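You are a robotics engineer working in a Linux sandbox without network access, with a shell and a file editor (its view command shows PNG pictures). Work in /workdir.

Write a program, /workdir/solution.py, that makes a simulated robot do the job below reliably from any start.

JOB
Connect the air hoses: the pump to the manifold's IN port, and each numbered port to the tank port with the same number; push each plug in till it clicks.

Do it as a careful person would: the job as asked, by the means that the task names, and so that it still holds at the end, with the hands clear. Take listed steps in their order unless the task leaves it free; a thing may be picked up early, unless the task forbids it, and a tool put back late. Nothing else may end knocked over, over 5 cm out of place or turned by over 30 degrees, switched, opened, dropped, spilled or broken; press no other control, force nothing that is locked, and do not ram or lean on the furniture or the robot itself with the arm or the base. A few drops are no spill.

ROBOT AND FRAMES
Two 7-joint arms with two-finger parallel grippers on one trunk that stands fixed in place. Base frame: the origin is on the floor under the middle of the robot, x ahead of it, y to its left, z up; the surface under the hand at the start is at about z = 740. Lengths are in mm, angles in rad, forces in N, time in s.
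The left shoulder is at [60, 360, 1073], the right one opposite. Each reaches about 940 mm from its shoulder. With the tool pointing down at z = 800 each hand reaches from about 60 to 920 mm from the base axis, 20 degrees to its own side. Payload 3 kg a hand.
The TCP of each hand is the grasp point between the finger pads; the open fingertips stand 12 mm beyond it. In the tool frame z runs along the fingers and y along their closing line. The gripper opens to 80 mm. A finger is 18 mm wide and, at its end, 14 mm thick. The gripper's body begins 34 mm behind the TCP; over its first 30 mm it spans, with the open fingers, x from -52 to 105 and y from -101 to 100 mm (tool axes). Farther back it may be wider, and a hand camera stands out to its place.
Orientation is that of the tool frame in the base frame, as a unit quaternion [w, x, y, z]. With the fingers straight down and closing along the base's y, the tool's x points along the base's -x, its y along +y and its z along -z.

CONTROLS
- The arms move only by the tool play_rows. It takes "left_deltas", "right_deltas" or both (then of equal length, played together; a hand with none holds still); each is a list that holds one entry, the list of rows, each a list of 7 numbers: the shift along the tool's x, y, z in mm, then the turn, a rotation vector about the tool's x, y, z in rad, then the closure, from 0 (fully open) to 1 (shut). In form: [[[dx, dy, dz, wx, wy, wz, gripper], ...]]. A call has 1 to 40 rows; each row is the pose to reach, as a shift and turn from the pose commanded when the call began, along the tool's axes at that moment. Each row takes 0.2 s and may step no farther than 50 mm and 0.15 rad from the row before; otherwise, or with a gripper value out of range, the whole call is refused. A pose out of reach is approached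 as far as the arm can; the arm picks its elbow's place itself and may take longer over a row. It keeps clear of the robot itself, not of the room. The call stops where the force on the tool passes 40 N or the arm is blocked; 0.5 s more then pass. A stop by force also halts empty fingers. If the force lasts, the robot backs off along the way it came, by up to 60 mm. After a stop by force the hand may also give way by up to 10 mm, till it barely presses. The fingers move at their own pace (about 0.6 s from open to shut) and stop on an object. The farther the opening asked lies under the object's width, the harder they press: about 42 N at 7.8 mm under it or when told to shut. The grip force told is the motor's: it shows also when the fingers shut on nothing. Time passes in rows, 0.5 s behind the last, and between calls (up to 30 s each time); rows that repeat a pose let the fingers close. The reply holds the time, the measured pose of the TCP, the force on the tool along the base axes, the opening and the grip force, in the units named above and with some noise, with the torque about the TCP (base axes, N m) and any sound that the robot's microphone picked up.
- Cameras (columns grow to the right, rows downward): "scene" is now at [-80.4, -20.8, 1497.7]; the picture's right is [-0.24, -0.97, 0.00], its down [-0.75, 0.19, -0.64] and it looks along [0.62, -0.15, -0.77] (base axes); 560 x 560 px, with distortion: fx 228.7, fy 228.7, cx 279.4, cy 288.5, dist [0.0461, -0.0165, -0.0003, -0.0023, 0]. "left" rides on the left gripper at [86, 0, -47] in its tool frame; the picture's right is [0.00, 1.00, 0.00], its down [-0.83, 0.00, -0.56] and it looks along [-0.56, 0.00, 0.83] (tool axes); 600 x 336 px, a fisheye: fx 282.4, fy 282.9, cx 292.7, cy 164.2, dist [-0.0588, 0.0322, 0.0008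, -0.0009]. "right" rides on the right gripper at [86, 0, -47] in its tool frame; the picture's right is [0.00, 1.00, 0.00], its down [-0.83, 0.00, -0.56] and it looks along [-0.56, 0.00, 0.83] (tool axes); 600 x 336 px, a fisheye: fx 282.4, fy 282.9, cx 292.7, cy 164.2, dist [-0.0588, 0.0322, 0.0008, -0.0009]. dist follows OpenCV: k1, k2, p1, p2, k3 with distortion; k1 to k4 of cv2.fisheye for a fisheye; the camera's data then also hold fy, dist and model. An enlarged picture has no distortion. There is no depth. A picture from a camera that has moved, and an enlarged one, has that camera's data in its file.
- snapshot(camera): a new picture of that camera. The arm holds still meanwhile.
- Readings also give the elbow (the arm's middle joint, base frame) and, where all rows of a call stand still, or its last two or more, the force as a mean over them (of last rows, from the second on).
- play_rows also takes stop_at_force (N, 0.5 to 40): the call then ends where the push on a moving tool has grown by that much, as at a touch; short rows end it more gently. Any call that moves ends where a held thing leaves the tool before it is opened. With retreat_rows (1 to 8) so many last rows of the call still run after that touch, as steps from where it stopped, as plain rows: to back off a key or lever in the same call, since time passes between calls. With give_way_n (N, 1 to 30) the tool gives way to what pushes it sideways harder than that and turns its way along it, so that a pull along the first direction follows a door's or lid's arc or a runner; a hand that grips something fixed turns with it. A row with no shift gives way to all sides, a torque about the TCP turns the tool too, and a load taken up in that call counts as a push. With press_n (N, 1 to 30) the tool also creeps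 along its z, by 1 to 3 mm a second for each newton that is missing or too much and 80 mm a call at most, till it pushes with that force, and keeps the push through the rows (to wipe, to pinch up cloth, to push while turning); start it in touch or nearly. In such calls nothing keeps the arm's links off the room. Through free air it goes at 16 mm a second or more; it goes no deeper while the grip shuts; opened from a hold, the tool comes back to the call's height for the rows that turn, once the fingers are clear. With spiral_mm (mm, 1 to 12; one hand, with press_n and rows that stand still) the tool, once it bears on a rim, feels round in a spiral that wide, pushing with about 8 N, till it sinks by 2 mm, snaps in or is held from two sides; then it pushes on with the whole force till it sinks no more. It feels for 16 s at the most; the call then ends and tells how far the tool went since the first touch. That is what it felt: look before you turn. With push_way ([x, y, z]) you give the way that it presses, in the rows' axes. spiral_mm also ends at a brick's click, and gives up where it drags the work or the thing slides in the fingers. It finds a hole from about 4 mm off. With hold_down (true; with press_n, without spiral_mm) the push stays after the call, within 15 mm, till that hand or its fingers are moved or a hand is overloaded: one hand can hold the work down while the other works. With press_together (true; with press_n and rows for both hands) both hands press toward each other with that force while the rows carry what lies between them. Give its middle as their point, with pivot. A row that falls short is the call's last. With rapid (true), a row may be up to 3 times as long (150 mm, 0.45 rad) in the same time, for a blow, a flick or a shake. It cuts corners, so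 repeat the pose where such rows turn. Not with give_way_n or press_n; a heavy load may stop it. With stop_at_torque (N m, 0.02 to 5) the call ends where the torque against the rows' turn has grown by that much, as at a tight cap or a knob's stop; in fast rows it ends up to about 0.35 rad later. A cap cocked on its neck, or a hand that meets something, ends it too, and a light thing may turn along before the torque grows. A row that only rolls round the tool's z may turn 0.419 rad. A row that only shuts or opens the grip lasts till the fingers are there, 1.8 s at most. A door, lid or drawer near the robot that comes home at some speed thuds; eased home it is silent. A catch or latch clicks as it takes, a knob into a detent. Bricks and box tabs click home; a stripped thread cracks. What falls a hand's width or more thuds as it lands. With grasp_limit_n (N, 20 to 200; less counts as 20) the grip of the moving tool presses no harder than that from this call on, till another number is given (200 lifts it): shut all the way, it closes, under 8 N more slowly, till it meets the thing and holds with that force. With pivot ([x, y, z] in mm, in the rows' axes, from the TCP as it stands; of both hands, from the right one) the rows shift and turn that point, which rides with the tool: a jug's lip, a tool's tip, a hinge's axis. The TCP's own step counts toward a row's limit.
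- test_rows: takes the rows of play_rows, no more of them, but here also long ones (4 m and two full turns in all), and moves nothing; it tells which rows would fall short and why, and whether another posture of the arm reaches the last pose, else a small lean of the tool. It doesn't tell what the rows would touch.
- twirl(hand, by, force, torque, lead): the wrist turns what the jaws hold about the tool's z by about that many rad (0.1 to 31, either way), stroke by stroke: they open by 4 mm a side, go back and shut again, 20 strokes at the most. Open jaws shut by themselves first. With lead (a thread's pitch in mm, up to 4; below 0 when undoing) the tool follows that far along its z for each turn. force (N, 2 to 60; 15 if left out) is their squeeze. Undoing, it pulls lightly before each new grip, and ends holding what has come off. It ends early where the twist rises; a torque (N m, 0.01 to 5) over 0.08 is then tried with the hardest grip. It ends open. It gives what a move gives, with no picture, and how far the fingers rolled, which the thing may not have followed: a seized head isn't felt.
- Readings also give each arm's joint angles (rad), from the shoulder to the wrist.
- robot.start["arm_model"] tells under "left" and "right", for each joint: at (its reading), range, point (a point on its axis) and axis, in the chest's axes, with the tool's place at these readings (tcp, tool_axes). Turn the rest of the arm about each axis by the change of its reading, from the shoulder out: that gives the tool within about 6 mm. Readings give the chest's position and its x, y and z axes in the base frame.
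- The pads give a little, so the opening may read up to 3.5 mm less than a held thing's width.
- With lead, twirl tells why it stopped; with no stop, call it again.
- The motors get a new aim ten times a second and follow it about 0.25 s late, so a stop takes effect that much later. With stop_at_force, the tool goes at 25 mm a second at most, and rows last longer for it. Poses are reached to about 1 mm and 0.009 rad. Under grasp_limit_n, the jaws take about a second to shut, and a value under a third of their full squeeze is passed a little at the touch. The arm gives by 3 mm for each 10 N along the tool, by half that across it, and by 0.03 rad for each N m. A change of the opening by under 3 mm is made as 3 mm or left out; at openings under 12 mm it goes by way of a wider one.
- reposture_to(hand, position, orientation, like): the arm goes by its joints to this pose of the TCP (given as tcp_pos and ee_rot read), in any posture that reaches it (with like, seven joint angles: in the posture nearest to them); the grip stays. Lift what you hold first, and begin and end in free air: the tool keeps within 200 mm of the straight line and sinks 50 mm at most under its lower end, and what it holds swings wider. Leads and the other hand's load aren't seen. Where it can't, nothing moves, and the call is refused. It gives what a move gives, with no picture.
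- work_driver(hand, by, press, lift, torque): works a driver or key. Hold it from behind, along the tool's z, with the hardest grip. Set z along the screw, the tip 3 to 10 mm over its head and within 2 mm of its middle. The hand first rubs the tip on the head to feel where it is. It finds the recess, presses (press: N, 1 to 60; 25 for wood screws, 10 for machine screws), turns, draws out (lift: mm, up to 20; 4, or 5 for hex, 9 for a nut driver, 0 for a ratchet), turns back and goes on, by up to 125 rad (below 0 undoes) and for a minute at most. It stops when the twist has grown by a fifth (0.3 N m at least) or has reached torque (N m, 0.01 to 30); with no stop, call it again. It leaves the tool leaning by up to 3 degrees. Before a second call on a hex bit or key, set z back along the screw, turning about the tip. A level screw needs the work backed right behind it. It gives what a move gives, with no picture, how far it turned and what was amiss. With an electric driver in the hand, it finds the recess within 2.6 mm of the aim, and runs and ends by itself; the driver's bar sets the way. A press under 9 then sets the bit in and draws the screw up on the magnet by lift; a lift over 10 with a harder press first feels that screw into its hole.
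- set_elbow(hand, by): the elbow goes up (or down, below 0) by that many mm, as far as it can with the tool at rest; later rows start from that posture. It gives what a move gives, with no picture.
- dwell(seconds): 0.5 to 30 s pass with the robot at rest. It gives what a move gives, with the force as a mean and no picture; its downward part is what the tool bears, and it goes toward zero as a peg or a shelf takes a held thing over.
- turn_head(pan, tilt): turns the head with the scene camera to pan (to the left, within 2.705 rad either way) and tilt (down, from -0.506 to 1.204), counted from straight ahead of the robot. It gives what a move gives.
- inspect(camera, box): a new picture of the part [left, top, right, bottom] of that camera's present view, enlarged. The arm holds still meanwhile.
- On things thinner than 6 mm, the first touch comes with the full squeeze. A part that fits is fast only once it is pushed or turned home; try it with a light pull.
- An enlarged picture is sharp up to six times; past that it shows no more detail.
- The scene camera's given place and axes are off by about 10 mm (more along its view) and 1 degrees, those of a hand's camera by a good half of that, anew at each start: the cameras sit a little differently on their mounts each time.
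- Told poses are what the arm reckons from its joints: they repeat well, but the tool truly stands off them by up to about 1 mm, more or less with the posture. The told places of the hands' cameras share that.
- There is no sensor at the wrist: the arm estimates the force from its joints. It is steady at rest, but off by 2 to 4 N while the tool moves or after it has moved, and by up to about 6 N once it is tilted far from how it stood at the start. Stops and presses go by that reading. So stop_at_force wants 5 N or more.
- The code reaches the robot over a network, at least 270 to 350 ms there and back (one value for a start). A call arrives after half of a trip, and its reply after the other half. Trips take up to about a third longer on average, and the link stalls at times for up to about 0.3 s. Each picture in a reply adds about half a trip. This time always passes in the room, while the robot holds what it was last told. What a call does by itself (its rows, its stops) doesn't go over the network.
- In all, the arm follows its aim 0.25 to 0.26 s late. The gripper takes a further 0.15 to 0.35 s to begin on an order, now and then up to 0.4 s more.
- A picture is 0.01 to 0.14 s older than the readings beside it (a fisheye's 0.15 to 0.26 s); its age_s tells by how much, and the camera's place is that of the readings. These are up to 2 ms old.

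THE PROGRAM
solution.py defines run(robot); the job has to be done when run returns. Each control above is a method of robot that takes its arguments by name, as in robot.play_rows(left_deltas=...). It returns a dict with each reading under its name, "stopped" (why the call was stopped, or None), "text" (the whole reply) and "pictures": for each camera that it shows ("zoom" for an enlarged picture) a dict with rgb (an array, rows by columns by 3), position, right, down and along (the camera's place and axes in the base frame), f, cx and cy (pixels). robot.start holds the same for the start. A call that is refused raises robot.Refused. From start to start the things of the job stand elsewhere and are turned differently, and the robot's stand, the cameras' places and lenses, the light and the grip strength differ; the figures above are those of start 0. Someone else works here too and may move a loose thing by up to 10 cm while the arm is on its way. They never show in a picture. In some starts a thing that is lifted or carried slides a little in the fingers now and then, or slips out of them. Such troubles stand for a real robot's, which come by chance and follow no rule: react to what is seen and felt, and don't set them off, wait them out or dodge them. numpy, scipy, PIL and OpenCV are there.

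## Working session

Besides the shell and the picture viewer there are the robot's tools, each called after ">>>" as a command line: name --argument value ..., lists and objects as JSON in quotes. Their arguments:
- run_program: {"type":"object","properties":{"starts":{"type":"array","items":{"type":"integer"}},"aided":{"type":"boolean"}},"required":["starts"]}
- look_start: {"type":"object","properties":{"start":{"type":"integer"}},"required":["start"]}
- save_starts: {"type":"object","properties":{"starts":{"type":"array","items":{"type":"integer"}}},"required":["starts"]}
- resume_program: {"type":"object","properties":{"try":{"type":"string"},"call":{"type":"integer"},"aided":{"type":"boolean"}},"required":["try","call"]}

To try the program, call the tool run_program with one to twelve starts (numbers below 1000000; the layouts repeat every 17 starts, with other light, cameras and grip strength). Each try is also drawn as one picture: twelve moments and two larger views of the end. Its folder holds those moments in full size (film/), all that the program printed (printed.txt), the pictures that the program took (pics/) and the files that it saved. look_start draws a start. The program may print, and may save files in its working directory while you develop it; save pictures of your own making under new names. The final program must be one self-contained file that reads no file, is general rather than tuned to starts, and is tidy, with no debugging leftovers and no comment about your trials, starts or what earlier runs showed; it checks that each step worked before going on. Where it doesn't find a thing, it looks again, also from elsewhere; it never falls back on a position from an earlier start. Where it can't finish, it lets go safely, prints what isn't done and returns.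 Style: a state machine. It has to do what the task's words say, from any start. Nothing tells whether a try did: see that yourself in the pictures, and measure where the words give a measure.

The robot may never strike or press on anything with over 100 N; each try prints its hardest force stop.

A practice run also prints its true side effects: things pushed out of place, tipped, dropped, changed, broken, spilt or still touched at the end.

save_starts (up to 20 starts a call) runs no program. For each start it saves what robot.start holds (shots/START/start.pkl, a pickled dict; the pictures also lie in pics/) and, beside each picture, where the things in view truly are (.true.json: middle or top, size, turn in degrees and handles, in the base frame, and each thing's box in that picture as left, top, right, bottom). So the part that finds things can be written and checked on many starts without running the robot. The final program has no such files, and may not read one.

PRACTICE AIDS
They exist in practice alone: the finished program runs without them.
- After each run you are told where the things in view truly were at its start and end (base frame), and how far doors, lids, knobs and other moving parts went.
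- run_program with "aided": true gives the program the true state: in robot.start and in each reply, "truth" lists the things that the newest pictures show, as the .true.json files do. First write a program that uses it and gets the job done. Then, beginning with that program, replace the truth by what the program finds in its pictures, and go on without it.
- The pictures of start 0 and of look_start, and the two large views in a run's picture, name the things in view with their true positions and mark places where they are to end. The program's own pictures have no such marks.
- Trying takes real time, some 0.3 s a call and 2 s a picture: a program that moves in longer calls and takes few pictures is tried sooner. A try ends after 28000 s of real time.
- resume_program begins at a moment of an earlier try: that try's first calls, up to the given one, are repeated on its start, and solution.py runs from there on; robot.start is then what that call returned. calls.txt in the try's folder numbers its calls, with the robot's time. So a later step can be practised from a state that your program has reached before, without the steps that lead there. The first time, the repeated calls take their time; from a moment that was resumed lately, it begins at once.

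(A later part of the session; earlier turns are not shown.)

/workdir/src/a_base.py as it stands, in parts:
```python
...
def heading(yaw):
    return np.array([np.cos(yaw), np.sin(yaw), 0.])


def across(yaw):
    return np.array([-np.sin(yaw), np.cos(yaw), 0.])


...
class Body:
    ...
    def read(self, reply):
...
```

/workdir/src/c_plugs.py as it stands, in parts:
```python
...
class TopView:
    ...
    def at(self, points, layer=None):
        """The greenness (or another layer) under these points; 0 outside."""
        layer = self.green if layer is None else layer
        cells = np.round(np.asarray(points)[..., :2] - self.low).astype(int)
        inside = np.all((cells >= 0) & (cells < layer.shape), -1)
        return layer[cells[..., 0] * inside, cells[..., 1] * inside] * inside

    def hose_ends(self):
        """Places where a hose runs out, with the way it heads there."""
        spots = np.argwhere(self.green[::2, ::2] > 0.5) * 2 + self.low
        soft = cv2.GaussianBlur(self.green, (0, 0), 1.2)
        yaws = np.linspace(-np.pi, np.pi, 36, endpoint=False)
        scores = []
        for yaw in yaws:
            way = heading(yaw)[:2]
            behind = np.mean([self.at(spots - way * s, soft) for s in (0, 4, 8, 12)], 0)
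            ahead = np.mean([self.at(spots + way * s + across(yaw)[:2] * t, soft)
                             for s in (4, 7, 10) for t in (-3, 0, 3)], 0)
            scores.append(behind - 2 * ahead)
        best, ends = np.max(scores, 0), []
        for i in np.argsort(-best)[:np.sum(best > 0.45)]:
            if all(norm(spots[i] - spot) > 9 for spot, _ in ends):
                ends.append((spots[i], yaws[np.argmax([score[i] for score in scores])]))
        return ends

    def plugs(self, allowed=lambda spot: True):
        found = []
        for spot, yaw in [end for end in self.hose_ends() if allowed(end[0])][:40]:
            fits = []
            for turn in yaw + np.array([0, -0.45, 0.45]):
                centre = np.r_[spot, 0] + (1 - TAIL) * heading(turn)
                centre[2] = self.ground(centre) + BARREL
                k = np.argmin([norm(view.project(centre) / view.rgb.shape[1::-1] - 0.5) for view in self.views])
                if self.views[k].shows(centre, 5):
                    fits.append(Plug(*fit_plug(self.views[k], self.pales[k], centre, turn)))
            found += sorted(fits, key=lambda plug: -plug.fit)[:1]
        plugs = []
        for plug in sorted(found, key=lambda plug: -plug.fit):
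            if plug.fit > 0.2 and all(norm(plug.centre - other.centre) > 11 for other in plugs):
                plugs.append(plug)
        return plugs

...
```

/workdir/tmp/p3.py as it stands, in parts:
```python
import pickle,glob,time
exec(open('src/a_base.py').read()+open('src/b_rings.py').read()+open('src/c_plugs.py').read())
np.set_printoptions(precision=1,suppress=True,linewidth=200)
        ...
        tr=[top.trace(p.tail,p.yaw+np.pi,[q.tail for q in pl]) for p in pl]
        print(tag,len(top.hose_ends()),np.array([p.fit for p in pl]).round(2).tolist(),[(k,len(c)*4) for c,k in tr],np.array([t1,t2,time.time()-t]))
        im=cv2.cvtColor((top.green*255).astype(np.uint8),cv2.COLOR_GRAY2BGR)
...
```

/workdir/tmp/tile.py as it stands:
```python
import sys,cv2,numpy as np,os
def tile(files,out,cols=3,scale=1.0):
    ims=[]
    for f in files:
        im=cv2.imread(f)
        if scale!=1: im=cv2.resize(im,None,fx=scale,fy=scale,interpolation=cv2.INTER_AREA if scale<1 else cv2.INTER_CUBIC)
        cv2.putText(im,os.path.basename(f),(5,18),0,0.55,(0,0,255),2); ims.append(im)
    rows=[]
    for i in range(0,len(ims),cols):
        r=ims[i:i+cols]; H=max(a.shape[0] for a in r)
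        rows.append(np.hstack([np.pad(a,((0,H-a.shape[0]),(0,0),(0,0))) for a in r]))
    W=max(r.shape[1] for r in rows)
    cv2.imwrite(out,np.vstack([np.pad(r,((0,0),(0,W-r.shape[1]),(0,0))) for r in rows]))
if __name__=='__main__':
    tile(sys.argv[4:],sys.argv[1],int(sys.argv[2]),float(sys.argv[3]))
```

View /workdir/tmp/a.png

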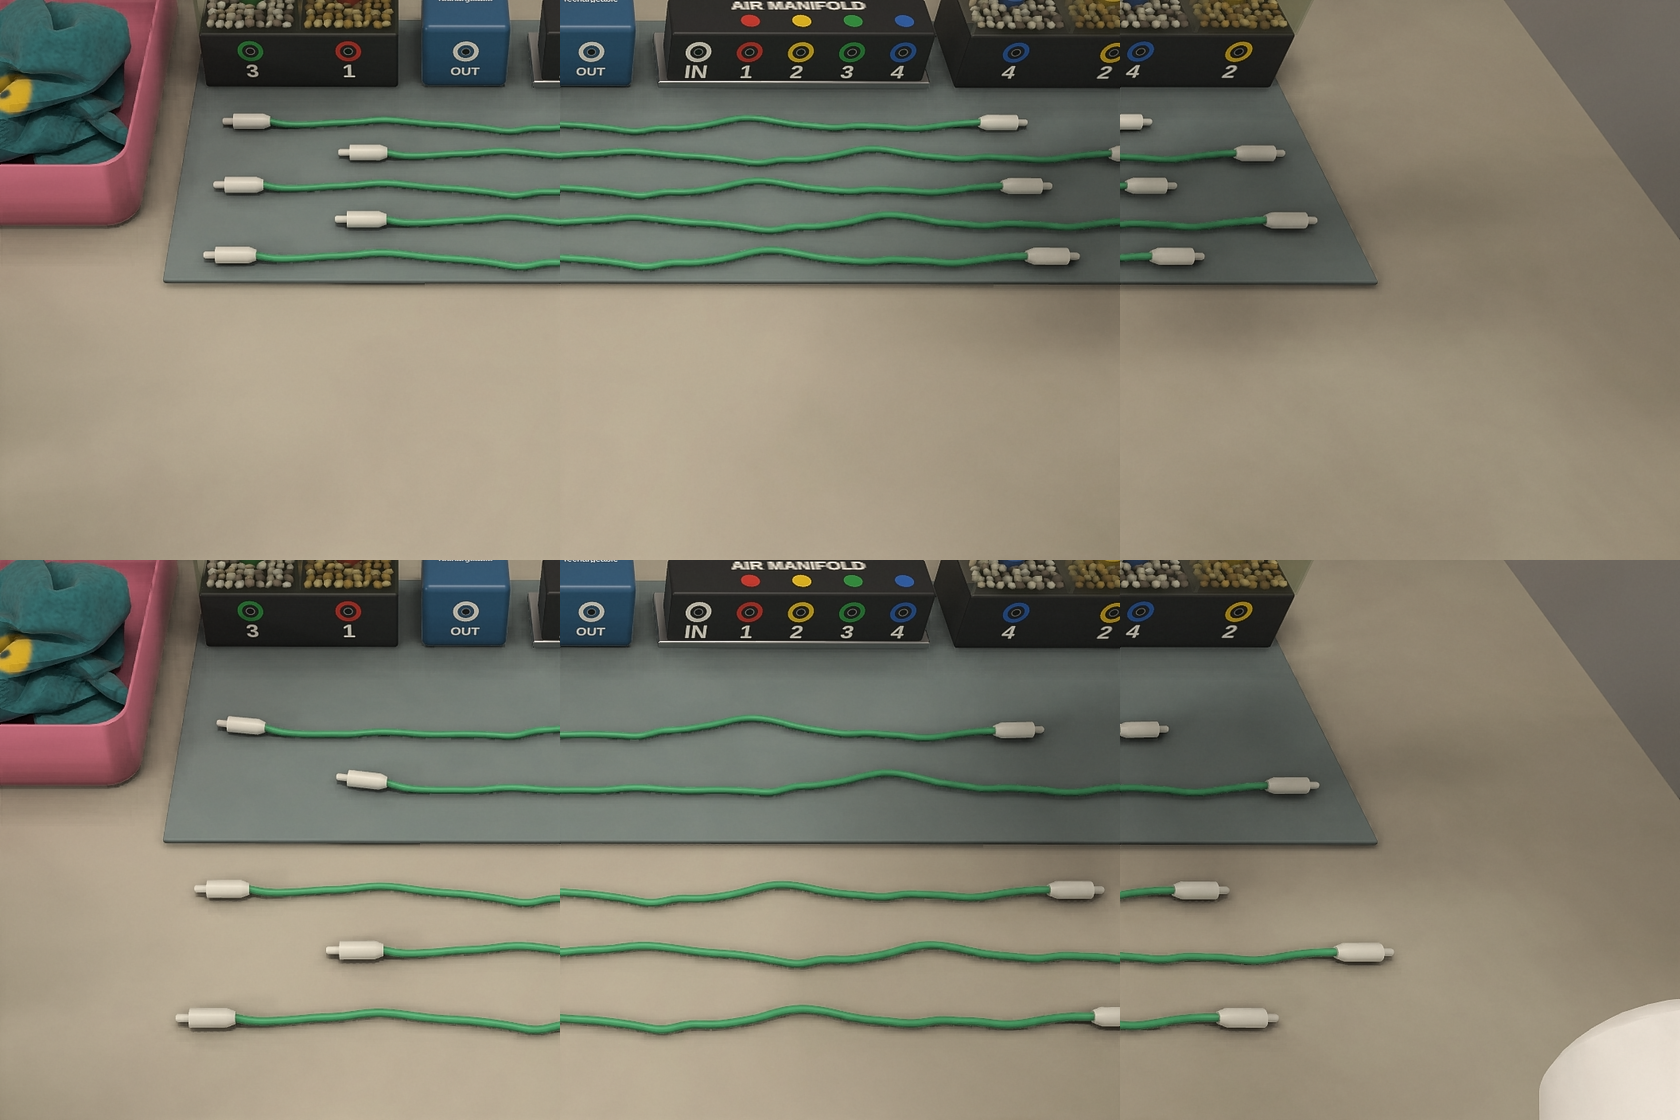

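```bash
cd /workdir && for r in 008 012 013 014; do echo == $r; ls runs/${r}_start0/pics | grep png | tr '\n' ' '; sed -n '/^def run/,$p' runs/${r}_start0/solution.py; cut -c1-220 runs/${r}_start0/printed.txt | head -30; done
```

```text
== 008
000_left.png 000_right.png 000_scene.png 004_zoom.png 006_right.png 012_right.png 013_zoom.png 016_right.png 017_zoom.png 018_zoom.png 023_right.png 024_zoom.png 025_zoom.png 028_right.png 029_zoom.png 034_right.png 036_zoom.png def run(robot):
    b=Rb(robot); th=np.radians(33)
    b.go('left',[450,350,1050],toolR())
    sc=robot.start['pictures']['scene']
    def plugs(r): print([t['centre'] for t in r['truth'] if t['name']=='hose plug'])
    Rp=toolR(-np.pi/2,th)
    b.go('right',[612,-385,860],Rp,g=0.6)
    robot.inspect(camera='right',box=[210,190,376,336])
    b.go('right',[612,-385,775])
    robot.snapshot(camera='right')
    r=b.go('right',[612,-385,752],step=1.5,stop_at_force=5)
    p=np.array(r['right_tcp_pos']); b.say('right',robot.dwell(seconds=0.5))
    b.go('right',[612,-385,p[2]+1.5],Rp)
    b.go('right',g=1,hold=2)
    robot.snapshot(camera='right'); robot.inspect(camera='right',box=[230,200,360,336])
    b.go('right',[612,-385,830])
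    plugs(robot.snapshot(camera='right')); robot.inspect(camera='right',box=[230,200,360,336])
    b.zoom('scene',[650,-380,780],40,sc)
    Ri=toolR(0,th)
    b.go('right',[612,-408,830],Ri); b.go('right',[680,-408,830],Ri)
    b.go('right',[738-9-21-10,-408,786+9.5],Ri)
    plugs(robot.snapshot(camera='right')); robot.inspect(camera='right',box=[230,200,360,336])
    b.zoom('scene',[650,-380,780],40,sc)
    w=Ri.T@[1,0,0]
    r=robot.play_rows(right_deltas=[[[0,0,0,0,0,0,1]]*10],press_n=25,spiral_mm=4,push_way=list(map(float,w))); b.say('right',r)
    b.P['right']=(np.array(r['right_tcp_pos']),Ri)
    plugs(robot.snapshot(camera='right')); robot.inspect(camera='right',box=[230,200,360,336])
    b.go('right',g=0.65,hold=1)
    b.go('right',b.P['right'][0]+[-20,0,60])
    b.go('right',[600,-408,900],toolR())
    plugs(robot.snapshot(camera='right'))
    b.go('right',[450,-500,1000],toolR())
    b.zoom('scene',[650,-250,780],70,sc)
2.5 left [450.0, 350.5, 1049.5] [0.0, 0.001, 1.0, -0.002] F [1.0, -0.6, 1.0] M [0.07, 0.13, -0.06] gap 80.1 0.1 stop None []
6.2 right [611.7, -386.0, 860.6] [0.2, 0.679, 0.677, -0.199] F [-0.9, 1.8, 0.3] M [-0.2, 0.05, 0.06] gap 31.7 0.0 stop None []
8.1 right [611.7, -385.8, 775.1] [0.201, 0.678, 0.679, -0.198] F [-0.8, 1.6, 0.5] M [-0.17, 0.02, 0.1] gap 31.7 0.0 stop None []
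11.9 right [611.5, -385.7, 760.3] [0.199, 0.678, 0.679, -0.198] F [0.3, -0.1, 2.5] M [0.06, 0.14, 0.1] gap 31.7 0.0 stop stopped in row 12 (right hand): the force on the tool changed by as much as was asked; the commande
13.2 right [611.5, -385.6, 760.3] [0.199, 0.678, 0.679, -0.199] F [0.3, -0.4, 2.4] M [0.05, 0.15, 0.1] gap 31.7 0.1 stop None []
14.2 right [612.2, -384.7, 761.7] [0.201, 0.677, 0.678, -0.202] F [-0.3, -0.6, 0.8] M [0.0, 0.23, 0.01] gap 31.7 0.2 stop None []
16.1 right [612.3, -384.5, 762.1] [0.202, 0.676, 0.678, -0.205] F [0.1, -0.7, 1.6] M [0.02, 0.16, -0.04] gap 11.4 42.1 stop None []
18.2 right [611.9, -384.6, 830.1] [0.202, 0.679, 0.675, -0.206] F [-0.7, -0.7, 0.3] M [0.05, 0.13, 0.06] gap 11.4 42.0 stop None []
[[685.0, 144.0, 751.0], [688.0, -395.0, 751.0], [648.0, 44.0, 751.0], [651.0, -495.0, 751.0], [609.0, 136.0, 752.0], [612.0, -395.0, 819.0], [572.0, 43.0, 751.0], [575.0, -496.0, 751.0], [533.0, 143.0, 751.0], [536.0, -3
23.2 right [612.0, -407.7, 829.9] [0.282, 0.002, 0.959, -0.005] F [-0.6, 2.0, -0.3] M [-0.42, 0.07, -0.07] gap 11.4 41.5 stop None []
24.6 right [680.6, -407.2, 830.2] [0.283, 0.001, 0.959, -0.005] F [0.5, -0.4, -0.9] M [-0.11, 0.0, 0.13] gap 11.4 42.0 stop None []
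25.8 right [698.5, -407.7, 795.5] [0.283, 0.002, 0.959, -0.005] F [0.2, 1.0, -1.0] M [-0.3, 0.0, -0.08] gap 11.4 42.1 stop None []
[[685.0, 144.0, 751.0], [688.0, -395.0, 751.0], [648.0, 44.0, 751.0], [651.0, -495.0, 751.0], [602.0, 40.0, 752.0], [709.0, -409.0, 785.0], [572.0, 43.0, 751.0], [575.0, -496.0, 751.0], [533.0, 143.0, 751.0], [536.0, -39
37.2 right [776.3, -382.2, 798.8] [0.239, 0.055, 0.969, -0.033] F [-8.4, 3.0, 0.2] M [-0.13, 0.03, -0.15] gap 11.2 42.0 stop None ['the right tool went since the first touch: [68.6, 25.2, 4.2]']
[[685.0, 144.0, 751.0], [688.0, -395.0, 751.0], [648.0, 44.0, 751.0], [651.0, -495.0, 751.0], [601.0, 34.0, 752.0], [785.0, -384.0, 789.0], [572.0, 43.0, 752.0], [575.0, -496.0, 752.0], [533.0, 143.0, 751.0], [536.0, -39
41.0 right [775.3, -381.6, 797.7] [0.242, 0.065, 0.967, -0.037] F [-0.8, 1.7, -1.5] M [-0.35, -0.06, -0.12] gap 28.4 0.1 stop None []
42.3 right [764.5, -380.2, 859.8] [0.243, 0.054, 0.968, -0.03] F [0.6, 1.2, -1.9] M [-0.21, 0.05, 0.05] gap 28.4 0.0 stop None []
44.2 right [609.9, -386.6, 915.5] [-0.042, 0.056, 0.997, -0.012] F [1.0, -1.0, 0.1] M [0.1, 0.23, -0.06] gap 28.4 0.2 stop None []
[[685.0, 144.0, 751.0], [688.0, -395.0, 751.0], [648.0, 44.0, 751.0], [651.0, -495.0, 751.0], [601.0, 36.0, 752.0], [781.0, -382.0, 783.0], [572.0, 43.0, 752.0], [575.0, -496.0, 752.0], [533.0, 143.0, 751.0], [536.0, -39
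46.7 right [459.8, -457.9, 1030.3] [-0.041, 0.056, 0.998, -0.012] F [1.1, 0.3, -1.0] M [-0.05, 0.17, -0.01] gap 28.4 0.1 stop None []
== 012
032_right.png 067_zoom.png def run(robot):
    b=Rb(robot); th=np.radians(33); b.g['right']=1
    Ri=toolR(0,th)
    y=58.3; z=797.3
    b.go('right',[620,-200,850],Ri,quiet=True)
    b.go('right',[620,y,850],Ri,quiet=True)
    b.go('right',[690,y,z],Ri)
    b.go('left',[650,200,1050],toolR(),g=1)
    b.go('left',[785,100,950],toolR())
    b.go('left',[785,100,918],toolR())
    r=robot.play_rows(left_deltas=[[[0,0,0,0,0,0,1]]*12],press_n=28,hold_down=True); b.say('left',r)
    b.go('right',[700,y,z],Ri)
    robot.snapshot(camera='right')
    for x in np.arange(703,730,1.0):
        r=b.go('right',[x,y,z],Ri,hold=2,quiet=True); print(x,end=' '); brief(r)
        if r['right_wrist_force'][0]<-28: break
    robot.inspect(camera='right',box=[230,200,360,336])
29.1 right [688.2, 59.1, 798.5] [0.285, -0.002, 0.959, 0.0] F [0.2, 1.7, -2.0] M [-0.45, -0.03, 0.02] gap 11.4 41.8 stop None []
31.5 left [649.9, 199.7, 1050.5] [0.0, -0.002, 1.0, 0.001] F [-1.4, 0.4, -0.1] M [0.04, 0.0, 0.26] gap 0.0 30.8 stop None []
33.5 left [785.6, 100.0, 950.6] [0.0, -0.002, 1.0, 0.001] F [0.2, -0.5, 0.8] M [0.08, 0.16, 0.07] gap 0.0 30.4 stop None []
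34.6 left [784.8, 100.2, 917.9] [0.001, -0.002, 1.0, 0.0] F [1.5, 3.0, 1.2] M [-0.39, 0.18, 0.13] gap 0.0 30.6 stop None []
37.8 left [785.2, 100.1, 912.5] [0.003, -0.001, 1.0, -0.001] F [-10.7, 3.4, 28.4] M [0.12, 0.11, 0.15] gap 0.0 30.6 stop None []
39.6 right [698.4, 58.9, 797.8] [0.286, -0.002, 0.958, 0.0] F [-0.2, 0.9, -1.6] M [-0.35, -0.08, -0.05] gap 11.4 42.3 stop None []
703.0 [701.2, 58.8, 798.1] F [-0.3, 0.7, -1.6] M [-0.32, 0.02, 0.07] [[712.0, 59.0, 788.0]] [([781.0, 100.0, 822.0], -90.0)] []
704.0 [702.0, 59.1, 797.7] F [-0.8, 1.1, -1.6] M [-0.27, -0.18, -0.05] [[713.0, 59.0, 787.0]] [([781.0, 100.0, 822.0], -90.0)] []
705.0 [703.0, 59.1, 797.9] F [-0.4, 0.8, -1.8] M [-0.39, -0.1, -0.05] [[714.0, 59.0, 787.0]] [([781.0, 100.0, 822.0], -90.0)] []
706.0 [704.1, 59.2, 798.1] F [-0.5, 0.6, -1.8] M [-0.18, -0.16, 0.03] [[715.0, 59.0, 787.0]] [([781.0, 100.0, 822.0], -90.0)] []
707.0 [704.6, 58.6, 798.3] F [-0.7, 0.5, -1.9] M [-0.15, -0.09, 0.07] [[715.0, 58.0, 788.0]] [([781.0, 100.0, 822.0], -90.0)] []
708.0 [705.8, 58.3, 798.2] F [-2.4, -1.0, -1.0] M [-0.37, -0.11, -0.06] [[717.0, 58.0, 787.0]] [([781.0, 100.0, 822.0], -90.0)] []
709.0 [705.8, 58.3, 798.2] F [-2.9, -0.9, -0.6] M [-0.37, -0.14, -0.04] [[717.0, 58.0, 787.0]] [([781.0, 100.0, 822.0], -90.0)] []
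710.0 [706.5, 58.3, 798.1] F [-3.8, -0.9, -0.6] M [-0.35, -0.18, -0.12] [[717.0, 58.0, 787.0]] [([781.0, 100.0, 822.0], -90.0)] []
711.0 [707.0, 58.3, 798.1] F [-5.5, -1.4, -0.1] M [-0.33, -0.14, -0.1] [[718.0, 58.0, 787.0]] [([781.0, 100.0, 822.0], -90.0)] []
712.0 [707.9, 58.3, 798.0] F [-6.5, -1.3, -0.1] M [-0.35, -0.13, -0.14] [[719.0, 58.0, 787.0]] [([781.0, 100.0, 822.0], -90.0)] []
713.0 [708.5, 58.2, 798.1] F [-8.8, -3.6, 0.7] M [-0.4, -0.13, -0.14] [[719.0, 58.0, 787.0]] [([781.0, 100.0, 822.0], -90.0)] []
714.0 [708.8, 58.2, 798.1] F [-9.6, -3.9, 0.9] M [-0.36, -0.13, -0.11] [[720.0, 58.0, 787.0]] [([781.0, 100.0, 822.0], -90.0)] []
715.0 [709.3, 58.5, 798.3] F [-11.5, -4.1, 1.2] M [-0.33, -0.08, -0.06] [[720.0, 58.0, 787.0]] [([781.0, 100.0, 822.0], -90.0)] []
716.0 [709.5, 58.5, 798.3] F [-12.7, -4.4, 1.5] M [-0.32, -0.06, -0.1] [[720.0, 58.0, 787.0]] [([781.0, 100.0, 822.0], -90.0)] []
717.0 [710.2, 58.5, 798.2] F [-14.2, -4.6, 1.8] M [-0.27, 0.04, -0.12] [[721.0, 58.0, 787.0]] [([781.0, 100.0, 822.0], -90.0)] []
718.0 [710.3, 58.5, 798.3] F [-14.6, -4.5, 0.6] M [-0.28, 0.07, -0.12] [[721.0, 58.0, 787.0]] [([782.0, 100.0, 822.0], -90.0)] []
719.0 [710.7, 58.5, 798.1] F [-16.7, -4.8, 1.1] M [-0.36, 0.04, -0.17] [[721.0, 58.0, 787.0]] [([782.0, 100.0, 822.0], -90.0)] []
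720.0 [711.2, 58.5, 798.1] F [-18.4, -4.9, 1.2] M [-0.4, 0.07, -0.2] [[722.0, 58.0, 787.0]] [([782.0, 100.0, 822.0], -90.0)] []
721.0 [711.2, 58.6, 797.9] F [-19.5, -5.3, 1.3] M [-0.38, 0.09, -0.19] [[722.0, 58.0, 787.0]] [([782.0, 100.0, 822.0], -90.0)] []
722.0 [714.2, 58.7, 797.9] F [-16.1, -6.1, 0.2] M [-0.34, -0.06, -0.15] [[725.0, 58.0, 787.0]] [([782.0, 100.0, 822.0], -90.0)] ['heard: snap']
723.0 [715.3, 58.5, 797.8] F [-16.4, -5.5, 0.1] M [-0.28, -0.11, -0.13] [[726.0, 58.0, 787.0]] [([782.0, 100.0, 822.0], -90.0)] []
724.0 [715.6, 58.6, 797.8] F [-17.5, -5.8, 0.4] M [-0.28, -0.07, -0.09] [[726.0, 58.0, 787.0]] [([782.0, 100.0, 822.0], -90.0)] []
725.0 [715.7, 58.6, 797.8] F [-20.9, -6.4, 1.1] M [-0.27, -0.07, -0.05] [[726.0, 58.0, 787.0]] [([782.0, 100.0, 822.0], -90.0)] []
726.0 [715.9, 58.6, 797.7] F [-20.7, -6.3, 1.0] M [-0.26, -0.07, -0.06] [[727.0, 58.0, 787.0]] [([782.0, 100.0, 822.0], -90.0)] []
== 013
054_zoom.png def run(robot):
    b=Rb(robot); th=np.radians(33); b.g['right']=1
    Ri=toolR(0,th)
    y=-222.6; z=797.5
    b.P['right']=(np.array([714,y,z]),Ri)
    def wig(axis,amp,piv,cycles):
        p0,R0=b.P['right']; rows=[]
        for k in range(cycles):
            for a in (0.33,0.67,1,0.67,0.33,0,-0.33,-0.67,-1,-0.67,-0.33,0):
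                rows.append([0,0,0,*map(float,R0.T@np.array(axis)*amp*a),1])
        r=robot.play_rows(right_deltas=[rows+[rows[-1]]*2],pivot=list(map(float,R0.T@np.array(piv))))
        brief(r)
    print('twist')
    for x in (714.5,715.5,716.5):
        brief(b.go('right',[x,y,z],Ri,hold=2,quiet=True))
        wig([1,0,0],0.3,[20,0,-10.5],2)
    print('yaw')
    wig([0,0,1],0.06,[28,0,-10.5],2)
    wig([0,0,1],0.12,[28,0,-10.5],1)
    robot.inspect(camera='right',box=[230,200,360,336])
twist
[710.4, -222.8, 798.0] F [-8.7, -0.5, 0.3] M [-0.15, 0.09, 0.05] [[721.0, -223.0, 787.0]] [([773.0, -223.0, 776.0], -90.0)] []
[712.0, -222.8, 797.7] F [-3.2, 0.1, -1.3] M [-0.2, 0.14, 0.11] [[722.0, -223.0, 787.0]] [([773.0, -223.0, 776.0], -90.0)] []
[712.1, -222.8, 797.7] F [-6.2, -0.2, -0.4] M [-0.21, 0.14, 0.07] [[723.0, -223.0, 787.0]] [([773.0, -223.0, 776.0], -90.0)] []
[712.7, -222.9, 797.1] F [-3.7, 0.2, -1.6] M [-0.16, 0.06, 0.1] [[723.0, -223.0, 787.0]] [([773.0, -223.0, 776.0], -90.0)] []
[712.8, -222.9, 797.2] F [-5.9, -0.2, -2.2] M [-0.18, 0.05, 0.1] [[723.0, -223.0, 787.0]] [([773.0, -223.0, 776.0], -90.0)] []
[714.2, -222.9, 797.3] F [-3.9, 0.8, -2.8] M [-0.32, 0.07, 0.12] [[725.0, -223.0, 787.0]] [([773.0, -223.0, 776.0], -90.0)] []
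yaw
[714.8, -223.2, 797.2] F [-3.3, 0.9, -1.5] M [-0.23, 0.09, 0.12] [[725.0, -223.0, 787.0]] [([774.0, -223.0, 776.0], -90.0)] []
[715.0, -223.2, 797.7] F [-3.5, 1.2, -4.0] M [-0.29, 0.17, -0.16] [[725.0, -223.0, 787.0]] [([774.0, -223.0, 776.0], -90.0)] []
== 014
058_zoom.png def run(robot):
    b=Rb(robot); th=np.radians(33); b.g['right']=1
    Ri=toolR(0,th)
    y=-222.6; z=797.5
    b.P['right']=(np.array([714,y,z]),Ri)
    def wig(axis,amp,piv,cycles,adv):
        p0,R0=b.P['right']; rows=[]
        A=[0.5,1,0.5,0,-0.5,-1,-0.5,0]*cycles
        for i,a in enumerate(A):
            rows.append([*map(float,R0.T@np.array(axis)*adv*(i+1)/len(A)),*map(float,R0.T@np.array(axis)*amp*a),1])
        r=robot.play_rows(right_deltas=[rows],pivot=list(map(float,R0.T@np.array(piv))))
        b.P['right']=(p0+np.array(axis)*adv,R0)
        print(r['t'],b.P['right'][0][0],end=' '); brief(r)
    for k in range(9):
        wig([1,0,0],0.28,[20,0,-10.5],1,1.0)
    b.go('right',g=0.65,hold=1,quiet=True)
    b.go('right',b.P['right'][0]+[-20,0,60],quiet=True)
    b.go('right',[725,y,850],toolR(0,-0.3),quiet=True)
    robot.inspect(camera='right',box=[230,150,360,280])
46.2 715.0 [711.7, -222.7, 797.0] F [-6.6, 0.4, -2.6] M [-0.24, -0.02, 0.06] [[722.0, -223.0, 787.0]] [([773.0, -223.0, 776.0], -90.0)] []
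48.6 716.0 [712.8, -223.1, 797.3] F [-4.6, 1.4, -1.8] M [-0.17, 0.07, -0.03] [[723.0, -223.0, 787.0]] [([773.0, -223.0, 776.0], -90.0)] []
51.0 717.0 [713.4, -223.0, 796.8] F [-5.6, -0.8, -2.2] M [-0.09, 0.27, 0.06] [[723.0, -223.0, 786.0]] [([773.0, -223.0, 776.0], -90.0)] []
53.5 718.0 [714.1, -223.4, 796.6] F [-6.1, -0.6, -3.1] M [-0.28, 0.12, -0.02] [[724.0, -224.0, 786.0]] [([773.0, -223.0, 776.0], -90.0)] []
55.9 719.0 [715.4, -223.5, 796.6] F [-7.0, -0.1, -1.4] M [-0.18, 0.08, 0.08] [[725.0, -224.0, 786.0]] [([774.0, -223.0, 776.0], -90.0)] []
58.3 720.0 [716.3, -223.5, 796.4] F [-6.6, 0.4, -2.0] M [-0.24, 0.1, 0.14] [[726.0, -224.0, 786.0]] [([774.0, -223.0, 776.0], -89.0)] []
60.7 721.0 [717.4, -223.5, 796.6] F [-6.0, -0.7, -2.1] M [-0.23, 0.22, 0.03] [[726.0, -224.0, 786.0]] [([774.0, -223.0, 776.0], -89.0)] []
63.1 722.0 [718.7, -223.9, 796.9] F [-6.8, -0.2, -3.6] M [-0.22, -0.15, -0.04] [[727.0, -224.0, 786.0]] [([774.0, -224.0, 776.0], -89.0)] ['heard: snap']
65.5 723.0 [719.5, -223.8, 796.8] F [-7.0, 1.5, -2.2] M [-0.27, 0.03, 0.04] [[728.0, -224.0, 786.0]] [([775.0, -224.0, 776.0], -89.0)] []
```

```bash
cd /workdir && python3 tmp/tile.py tmp/a.png 3 1 runs/008_start0/pics/013_zoom.png runs/008_start0/pics/017_zoom.png runs/008_start0/pics/024_zoom.png runs/012_start0/pics/067_zoom.png runs/008_start0/pics/023_right.png runs/014_start0/pics/058_zoom.png
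```

```text
(no output)
```

View /workdir/tmp/a.png

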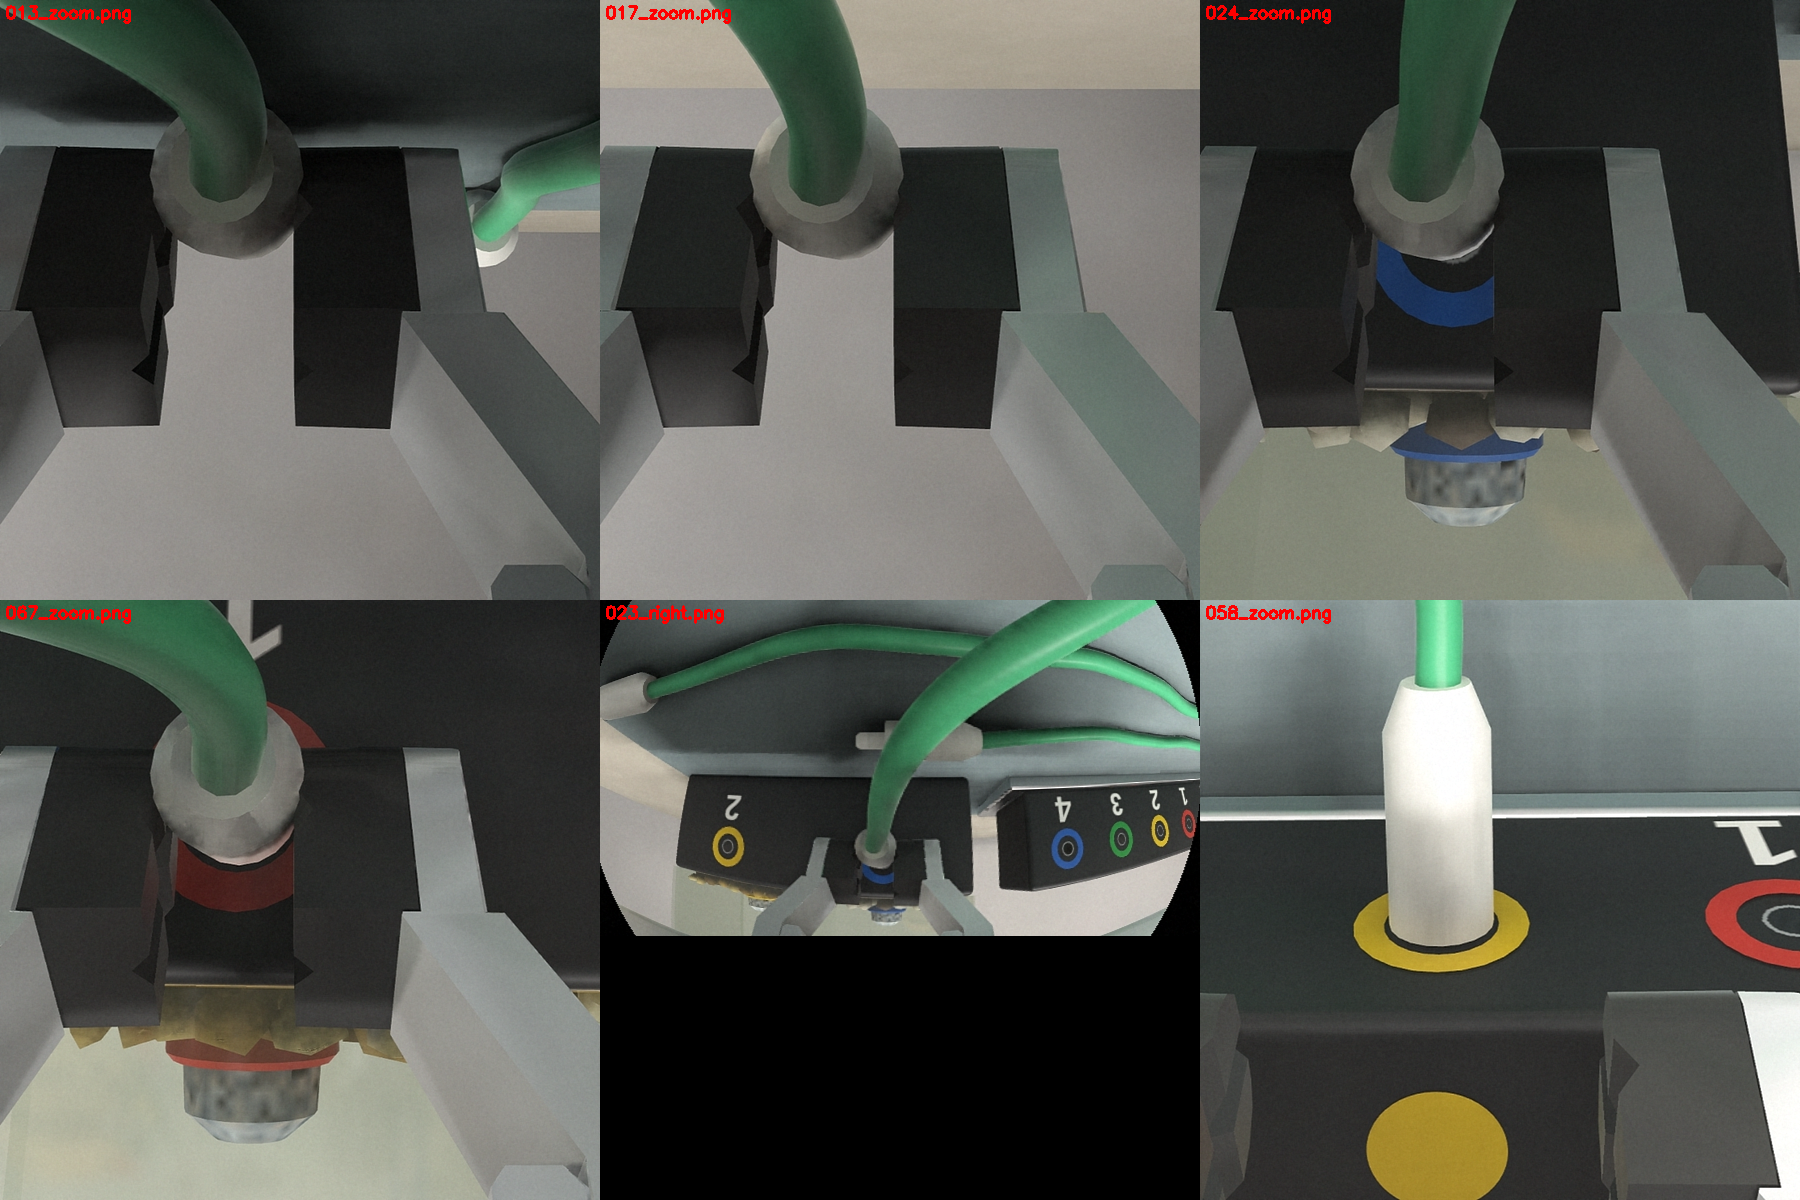

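```bash
cd /workdir && python3 - <<'E'
s=open('src/c_plugs.py').read()
s=s.replace("""            ahead = np.mean([self.at(spots + way * s + across(yaw)[:2] * t, soft)
                             for s in (4, 7, 10) for t in (-3, 0, 3)], 0)
            scores.append(behind - 2 * ahead)
""","""            ahead = np.max([self.at(spots + way * 7 + across(yaw)[:2] * t, soft) for t in (-6, -3, 0, 3, 6)], 0)
            scores.append(behind - ahead)
""").replace("np.sum(best > 0.45)","np.sum(best > 0.4)").replace("plug.fit > 0.2 and","plug.fit > 0.55 and")
open('src/c_plugs.py','w').write(s)
E
python3 tmp/p3.py
```

```text
runs/017_start10
first 242 [0.9800000190734863, 0.9800000190734863, 0.9700000286102295, 0.9700000286102295, 0.9700000286102295, 0.9700000286102295, 0.9700000286102295, 0.9700000286102295, 0.9700000286102295, 0.9599999785423279] [(2, 508), (4, 508), (0, 508), (8, 508), (1, 508), (7, 508), (9, 508), (5, 508), (3, 508), (6, 508)] [0.3 2.8 4.5]
staged 230 [0.9700000286102295, 0.9700000286102295, 0.9700000286102295, 0.949999988079071, 0.9100000262260437, 0.8799999952316284, 0.8700000047683716, 0.8600000143051147, 0.8600000143051147, 0.8600000143051147] [(1, 508), (0, 508), (3, 508), (2, 508), (6, 508), (9, 508), (4, 508), (8, 508), (7, 508), (5, 508)] [0.3 2.5 4.1]
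   close [-0.2 -0.5 -0.5] 0.94   close [ 0.4  0.6 -0.5] 0.96   close [ 0.4  0.  -0.5] 0.85   close [-0.2 -0.1 -0.5] 0.82
runs/017_start14
first 227 [1.0, 0.9900000095367432, 0.9900000095367432, 0.9900000095367432, 0.9900000095367432, 0.9900000095367432, 0.9800000190734863, 0.9800000190734863, 0.9800000190734863, 0.9800000190734863] [(6, 488), (9, 488), (7, 488), (4, 488), (3, 488), (8, 492), (0, 488), (2, 488), (5, 492), (1, 492)] [0.3 2.2 3.7]
staged 218 [0.9900000095367432, 0.9800000190734863, 0.9800000190734863, 0.9800000190734863, 0.9700000286102295, 0.9200000166893005, 0.9200000166893005, 0.9200000166893005, 0.8899999856948853, 0.8899999856948853] [(1, 488), (0, 488), (3, 492), (2, 492), (7, 488), (9, 488), (8, 492), (4, 488), (6, 492), (5, 488)] [0.3 2.2 3.5]
   close [-0.5 -0.7 -0.5] 0.98   close [ 0.1 -1.5 -0.5] 0.98   close [-0.4 -1.4 -0.5] 0.96   close [-0.3 -1.5 -0.5] 0.95
runs/017_start2
first 248 [0.9800000190734863, 0.9700000286102295, 0.9700000286102295, 0.9700000286102295, 0.9700000286102295, 0.9700000286102295, 0.9700000286102295, 0.9599999785423279, 0.9599999785423279, 0.9599999785423279] [(2, 504), (4, 504), (0, 504), (7, 504), (1, 504), (8, 504), (9, 504), (3, 504), (5, 504), (6, 504)] [0.3 2.7 4.5]
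staged 240 [0.9700000286102295, 0.9599999785423279, 0.9599999785423279, 0.9599999785423279, 0.949999988079071, 0.9100000262260437, 0.8899999856948853, 0.8700000047683716, 0.8700000047683716, 0.8600000143051147] [(3, 504), (2, 504), (1, 504), (0, 504), (9, 504), (8, 508), (7, 508), (6, 504), (5, 508), (4, 504)] [0.3 2.5 4.1]
   close [-1.9 -2.2  0.5] 0.89   close [-2.3 -1.2 -0.5] 0.88   close [-1.7 -2.1 -0.5] 0.74   close [-1.2 -2.2 -0.5] 0.71
runs/017_start3
first 233 [0.9900000095367432, 0.9900000095367432, 0.9900000095367432, 0.9800000190734863, 0.9800000190734863, 0.9800000190734863, 0.9800000190734863, 0.9700000286102295, 0.9700000286102295, 0.9700000286102295] [(7, 496), (6, 496), (5, 496), (9, 496), (8, 496), (2, 496), (1, 496), (0, 496), (4, 496), (3, 496)] [0.3 2.3 3.8]
staged 221 [0.9900000095367432, 0.9800000190734863, 0.9800000190734863, 0.9700000286102295, 0.9100000262260437, 0.8700000047683716, 0.8399999737739563, 0.8299999833106995, 0.8299999833106995, 0.8299999833106995] [(2, 496), (3, 496), (0, 496), (1, 496), (6, 496), (9, 496), (4, 496), (8, 496), (7, 496), (5, 496)] [0.3 2.2 3.5]
   close [ 0.2 -1.5 -0.5] 0.97   close [ 0.5 -1.3 -0.5] 0.98   close [-0.2 -1.4 -0.5] 0.94   close [ 0.3 -0.4 -0.5] 0.93
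runs/017_start7
first 223 [0.9900000095367432, 0.9900000095367432, 0.9900000095367432, 0.9800000190734863, 0.9800000190734863, 0.9700000286102295, 0.9700000286102295, 0.9700000286102295, 0.9700000286102295, 0.9599999785423279] [(9, 488), (5, 488), (8, 488), (6, 488), (7, 488), (1, 488), (3, 488), (4, 492), (2, 488), (0, 488)] [0.3 2.4 3.8]
staged 220 [0.9900000095367432, 0.9700000286102295, 0.9700000286102295, 0.9599999785423279, 0.9399999976158142, 0.9100000262260437, 0.8899999856948853, 0.8799999952316284, 0.8799999952316284, 0.8799999952316284] [(1, 488), (0, 488), (3, 488), (2, 488), (6, 488), (9, 488), (4, 488), (8, 492), (7, 488), (5, 488)] [0.3 2.2 3.6]
   close [ 0.9 -0.6 -0.5] 0.95   close [ 0.7 -0.1 -0.5] 0.96   close [ 0.9 -0.7 -0.5] 0.94   close [ 1.2 -1.1 -0.5] 0.91
runs/017_start8
first 230 [0.9800000190734863, 0.9800000190734863, 0.9800000190734863, 0.9800000190734863, 0.9800000190734863, 0.9800000190734863, 0.9700000286102295, 0.9700000286102295, 0.9700000286102295, 0.9700000286102295] [(8, 500), (9, 496), (6, 496), (7, 496), (5, 496), (4, 496), (2, 496), (3, 496), (0, 496), (1, 496)] [0.3 2.4 3.9]
staged 225 [0.9800000190734863, 0.9800000190734863, 0.9700000286102295, 0.9700000286102295, 0.9200000166893005, 0.8999999761581421, 0.8899999856948853, 0.8799999952316284, 0.8700000047683716, 0.8700000047683716] [(1, 496), (0, 496), (3, 496), (2, 496), (6, 496), (9, 496), (4, 496), (8, 496), (7, 496), (5, 496)] [0.3 2.3 3.6]
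   close [ 0.4  0.4 -0.5] 0.88   close [0.3 1.3 0.5] 0.9   close [ 0.1  1.3 -0.5] 0.84   close [ 0.8  0.6 -0.5] 0.84
```

```bash
cd /workdir && python3 - <<'E'
s=open('src/c_plugs.py').read()
s=s.replace("""self.at(spots + way * 7 + across(yaw)[:2] * t, soft) for t in (-6, -3, 0, 3, 6)], 0)""","""self.at(spots + 9 * heading(yaw + t)[:2], soft) for t in np.linspace(-1, 1, 7)], 0)""")
open('src/c_plugs.py','w').write(s)
s=open('tmp/p3.py').read()
s=s.replace("np.array([p.fit for p in pl]).round(2).tolist(),[(k,len(c)*4) for c,k in tr]","len(pl),min(p.fit for p in pl)")
open('tmp/p3.py','w').write(s)
E
python3 tmp/p3.py | grep -v close
```

```text
runs/017_start10
first 244 10 0.9614853 [0.4 2.4 3.8]
staged 231 10 0.85594016 [0.3 2.3 3.6]
runs/017_start14
first 209 10 0.9813687 [0.3 1.9 2.9]
staged 175 10 0.8919955 [0.3 1.8 2.6]
runs/017_start2
first 238 10 0.95609576 [0.3 2.4 3.8]
staged 222 10 0.8630579 [0.3 2.2 3.5]
runs/017_start3
first 219 10 0.9669157 [0.2 1.8 2.8]
staged 179 10 0.82749736 [0.2 1.7 2.5]
runs/017_start7
first 219 10 0.96419215 [0.3 2.  3.1]
staged 188 10 0.8762213 [0.3 1.8 2.6]
runs/017_start8
first 221 10 0.96937734 [0.3 2.  3.1]
staged 184 10 0.8654275 [0.3 1.8 2.7]
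```

```bash
cd /workdir && python3 - <<'E'
s=open('src/c_plugs.py').read()
s=s.replace("""np.mean([self.at(spots - way * s, soft) for s in (0, 4, 8, 12)], 0)""","""np.min([self.at(spots - way * s, soft) for s in (0, 6, 12, 18)], 0)""")
open('src/c_plugs.py','w').write(s)
E
python3 tmp/p3.py
```

```text
runs/017_start10
first 10 10 0.9614853 [0.3 0.6 1.1]
staged 10 10 0.85594016 [0.3 0.6 1. ]
   close [-0.3 -0.5 -0.5] 0.94   close [ 0.3  0.6 -0.5] 0.95   close [ 0.4  0.1 -0.5] 0.86   close [-0.2 -0.1 -0.5] 0.82
runs/017_start14
first 10 10 0.9813687 [0.3 0.6 1. ]
staged 10 10 0.892 [0.2 0.5 1. ]
   close [-0.5 -0.7 -0.5] 0.98   close [ 0.1 -1.5 -0.5] 0.98   close [-0.4 -1.3 -0.5] 0.95   close [-0.3 -1.5 -0.5] 0.95
runs/017_start2
first 10 10 0.95609576 [0.3 0.6 1. ]
staged 10 10 0.8645062 [0.3 0.6 1. ]
   close [-1.9 -2.2  0.5] 0.89   close [-2.3 -1.2 -0.5] 0.88   close [-1.7 -2.1 -0.5] 0.74   close [-1.2 -2.4 -0.5] 0.71
runs/017_start3
first 10 10 0.9668415 [0.2 0.5 0.9]
staged 10 10 0.82749736 [0.2 0.5 0.9]
   close [ 0.2 -1.4 -0.5] 0.98   close [ 0.5 -1.3 -0.5] 0.98   close [-0.2 -1.4 -0.5] 0.94   close [ 0.3 -0.4 -0.5] 0.93
runs/017_start7
first 10 10 0.96419215 [0.3 0.6 1. ]
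staged 10 10 0.87516004 [0.3 0.5 1. ]
   close [ 0.9 -0.6 -0.5] 0.95   close [ 0.7 -0.1 -0.5] 0.96   close [ 0.9 -0.6 -0.5] 0.93   close [ 1.2 -1.1 -0.5] 0.91
runs/017_start8
first 10 10 0.9693259 [0.3 0.6 1.2]
staged 10 10 0.8654275 [0.4 0.7 1.1]
   close [ 0.4  0.4 -0.5] 0.88   close [0.3 1.3 0.5] 0.9   close [ 0.1  1.3 -0.5] 0.84   close [ 0.7  0.6 -0.5] 0.83
```

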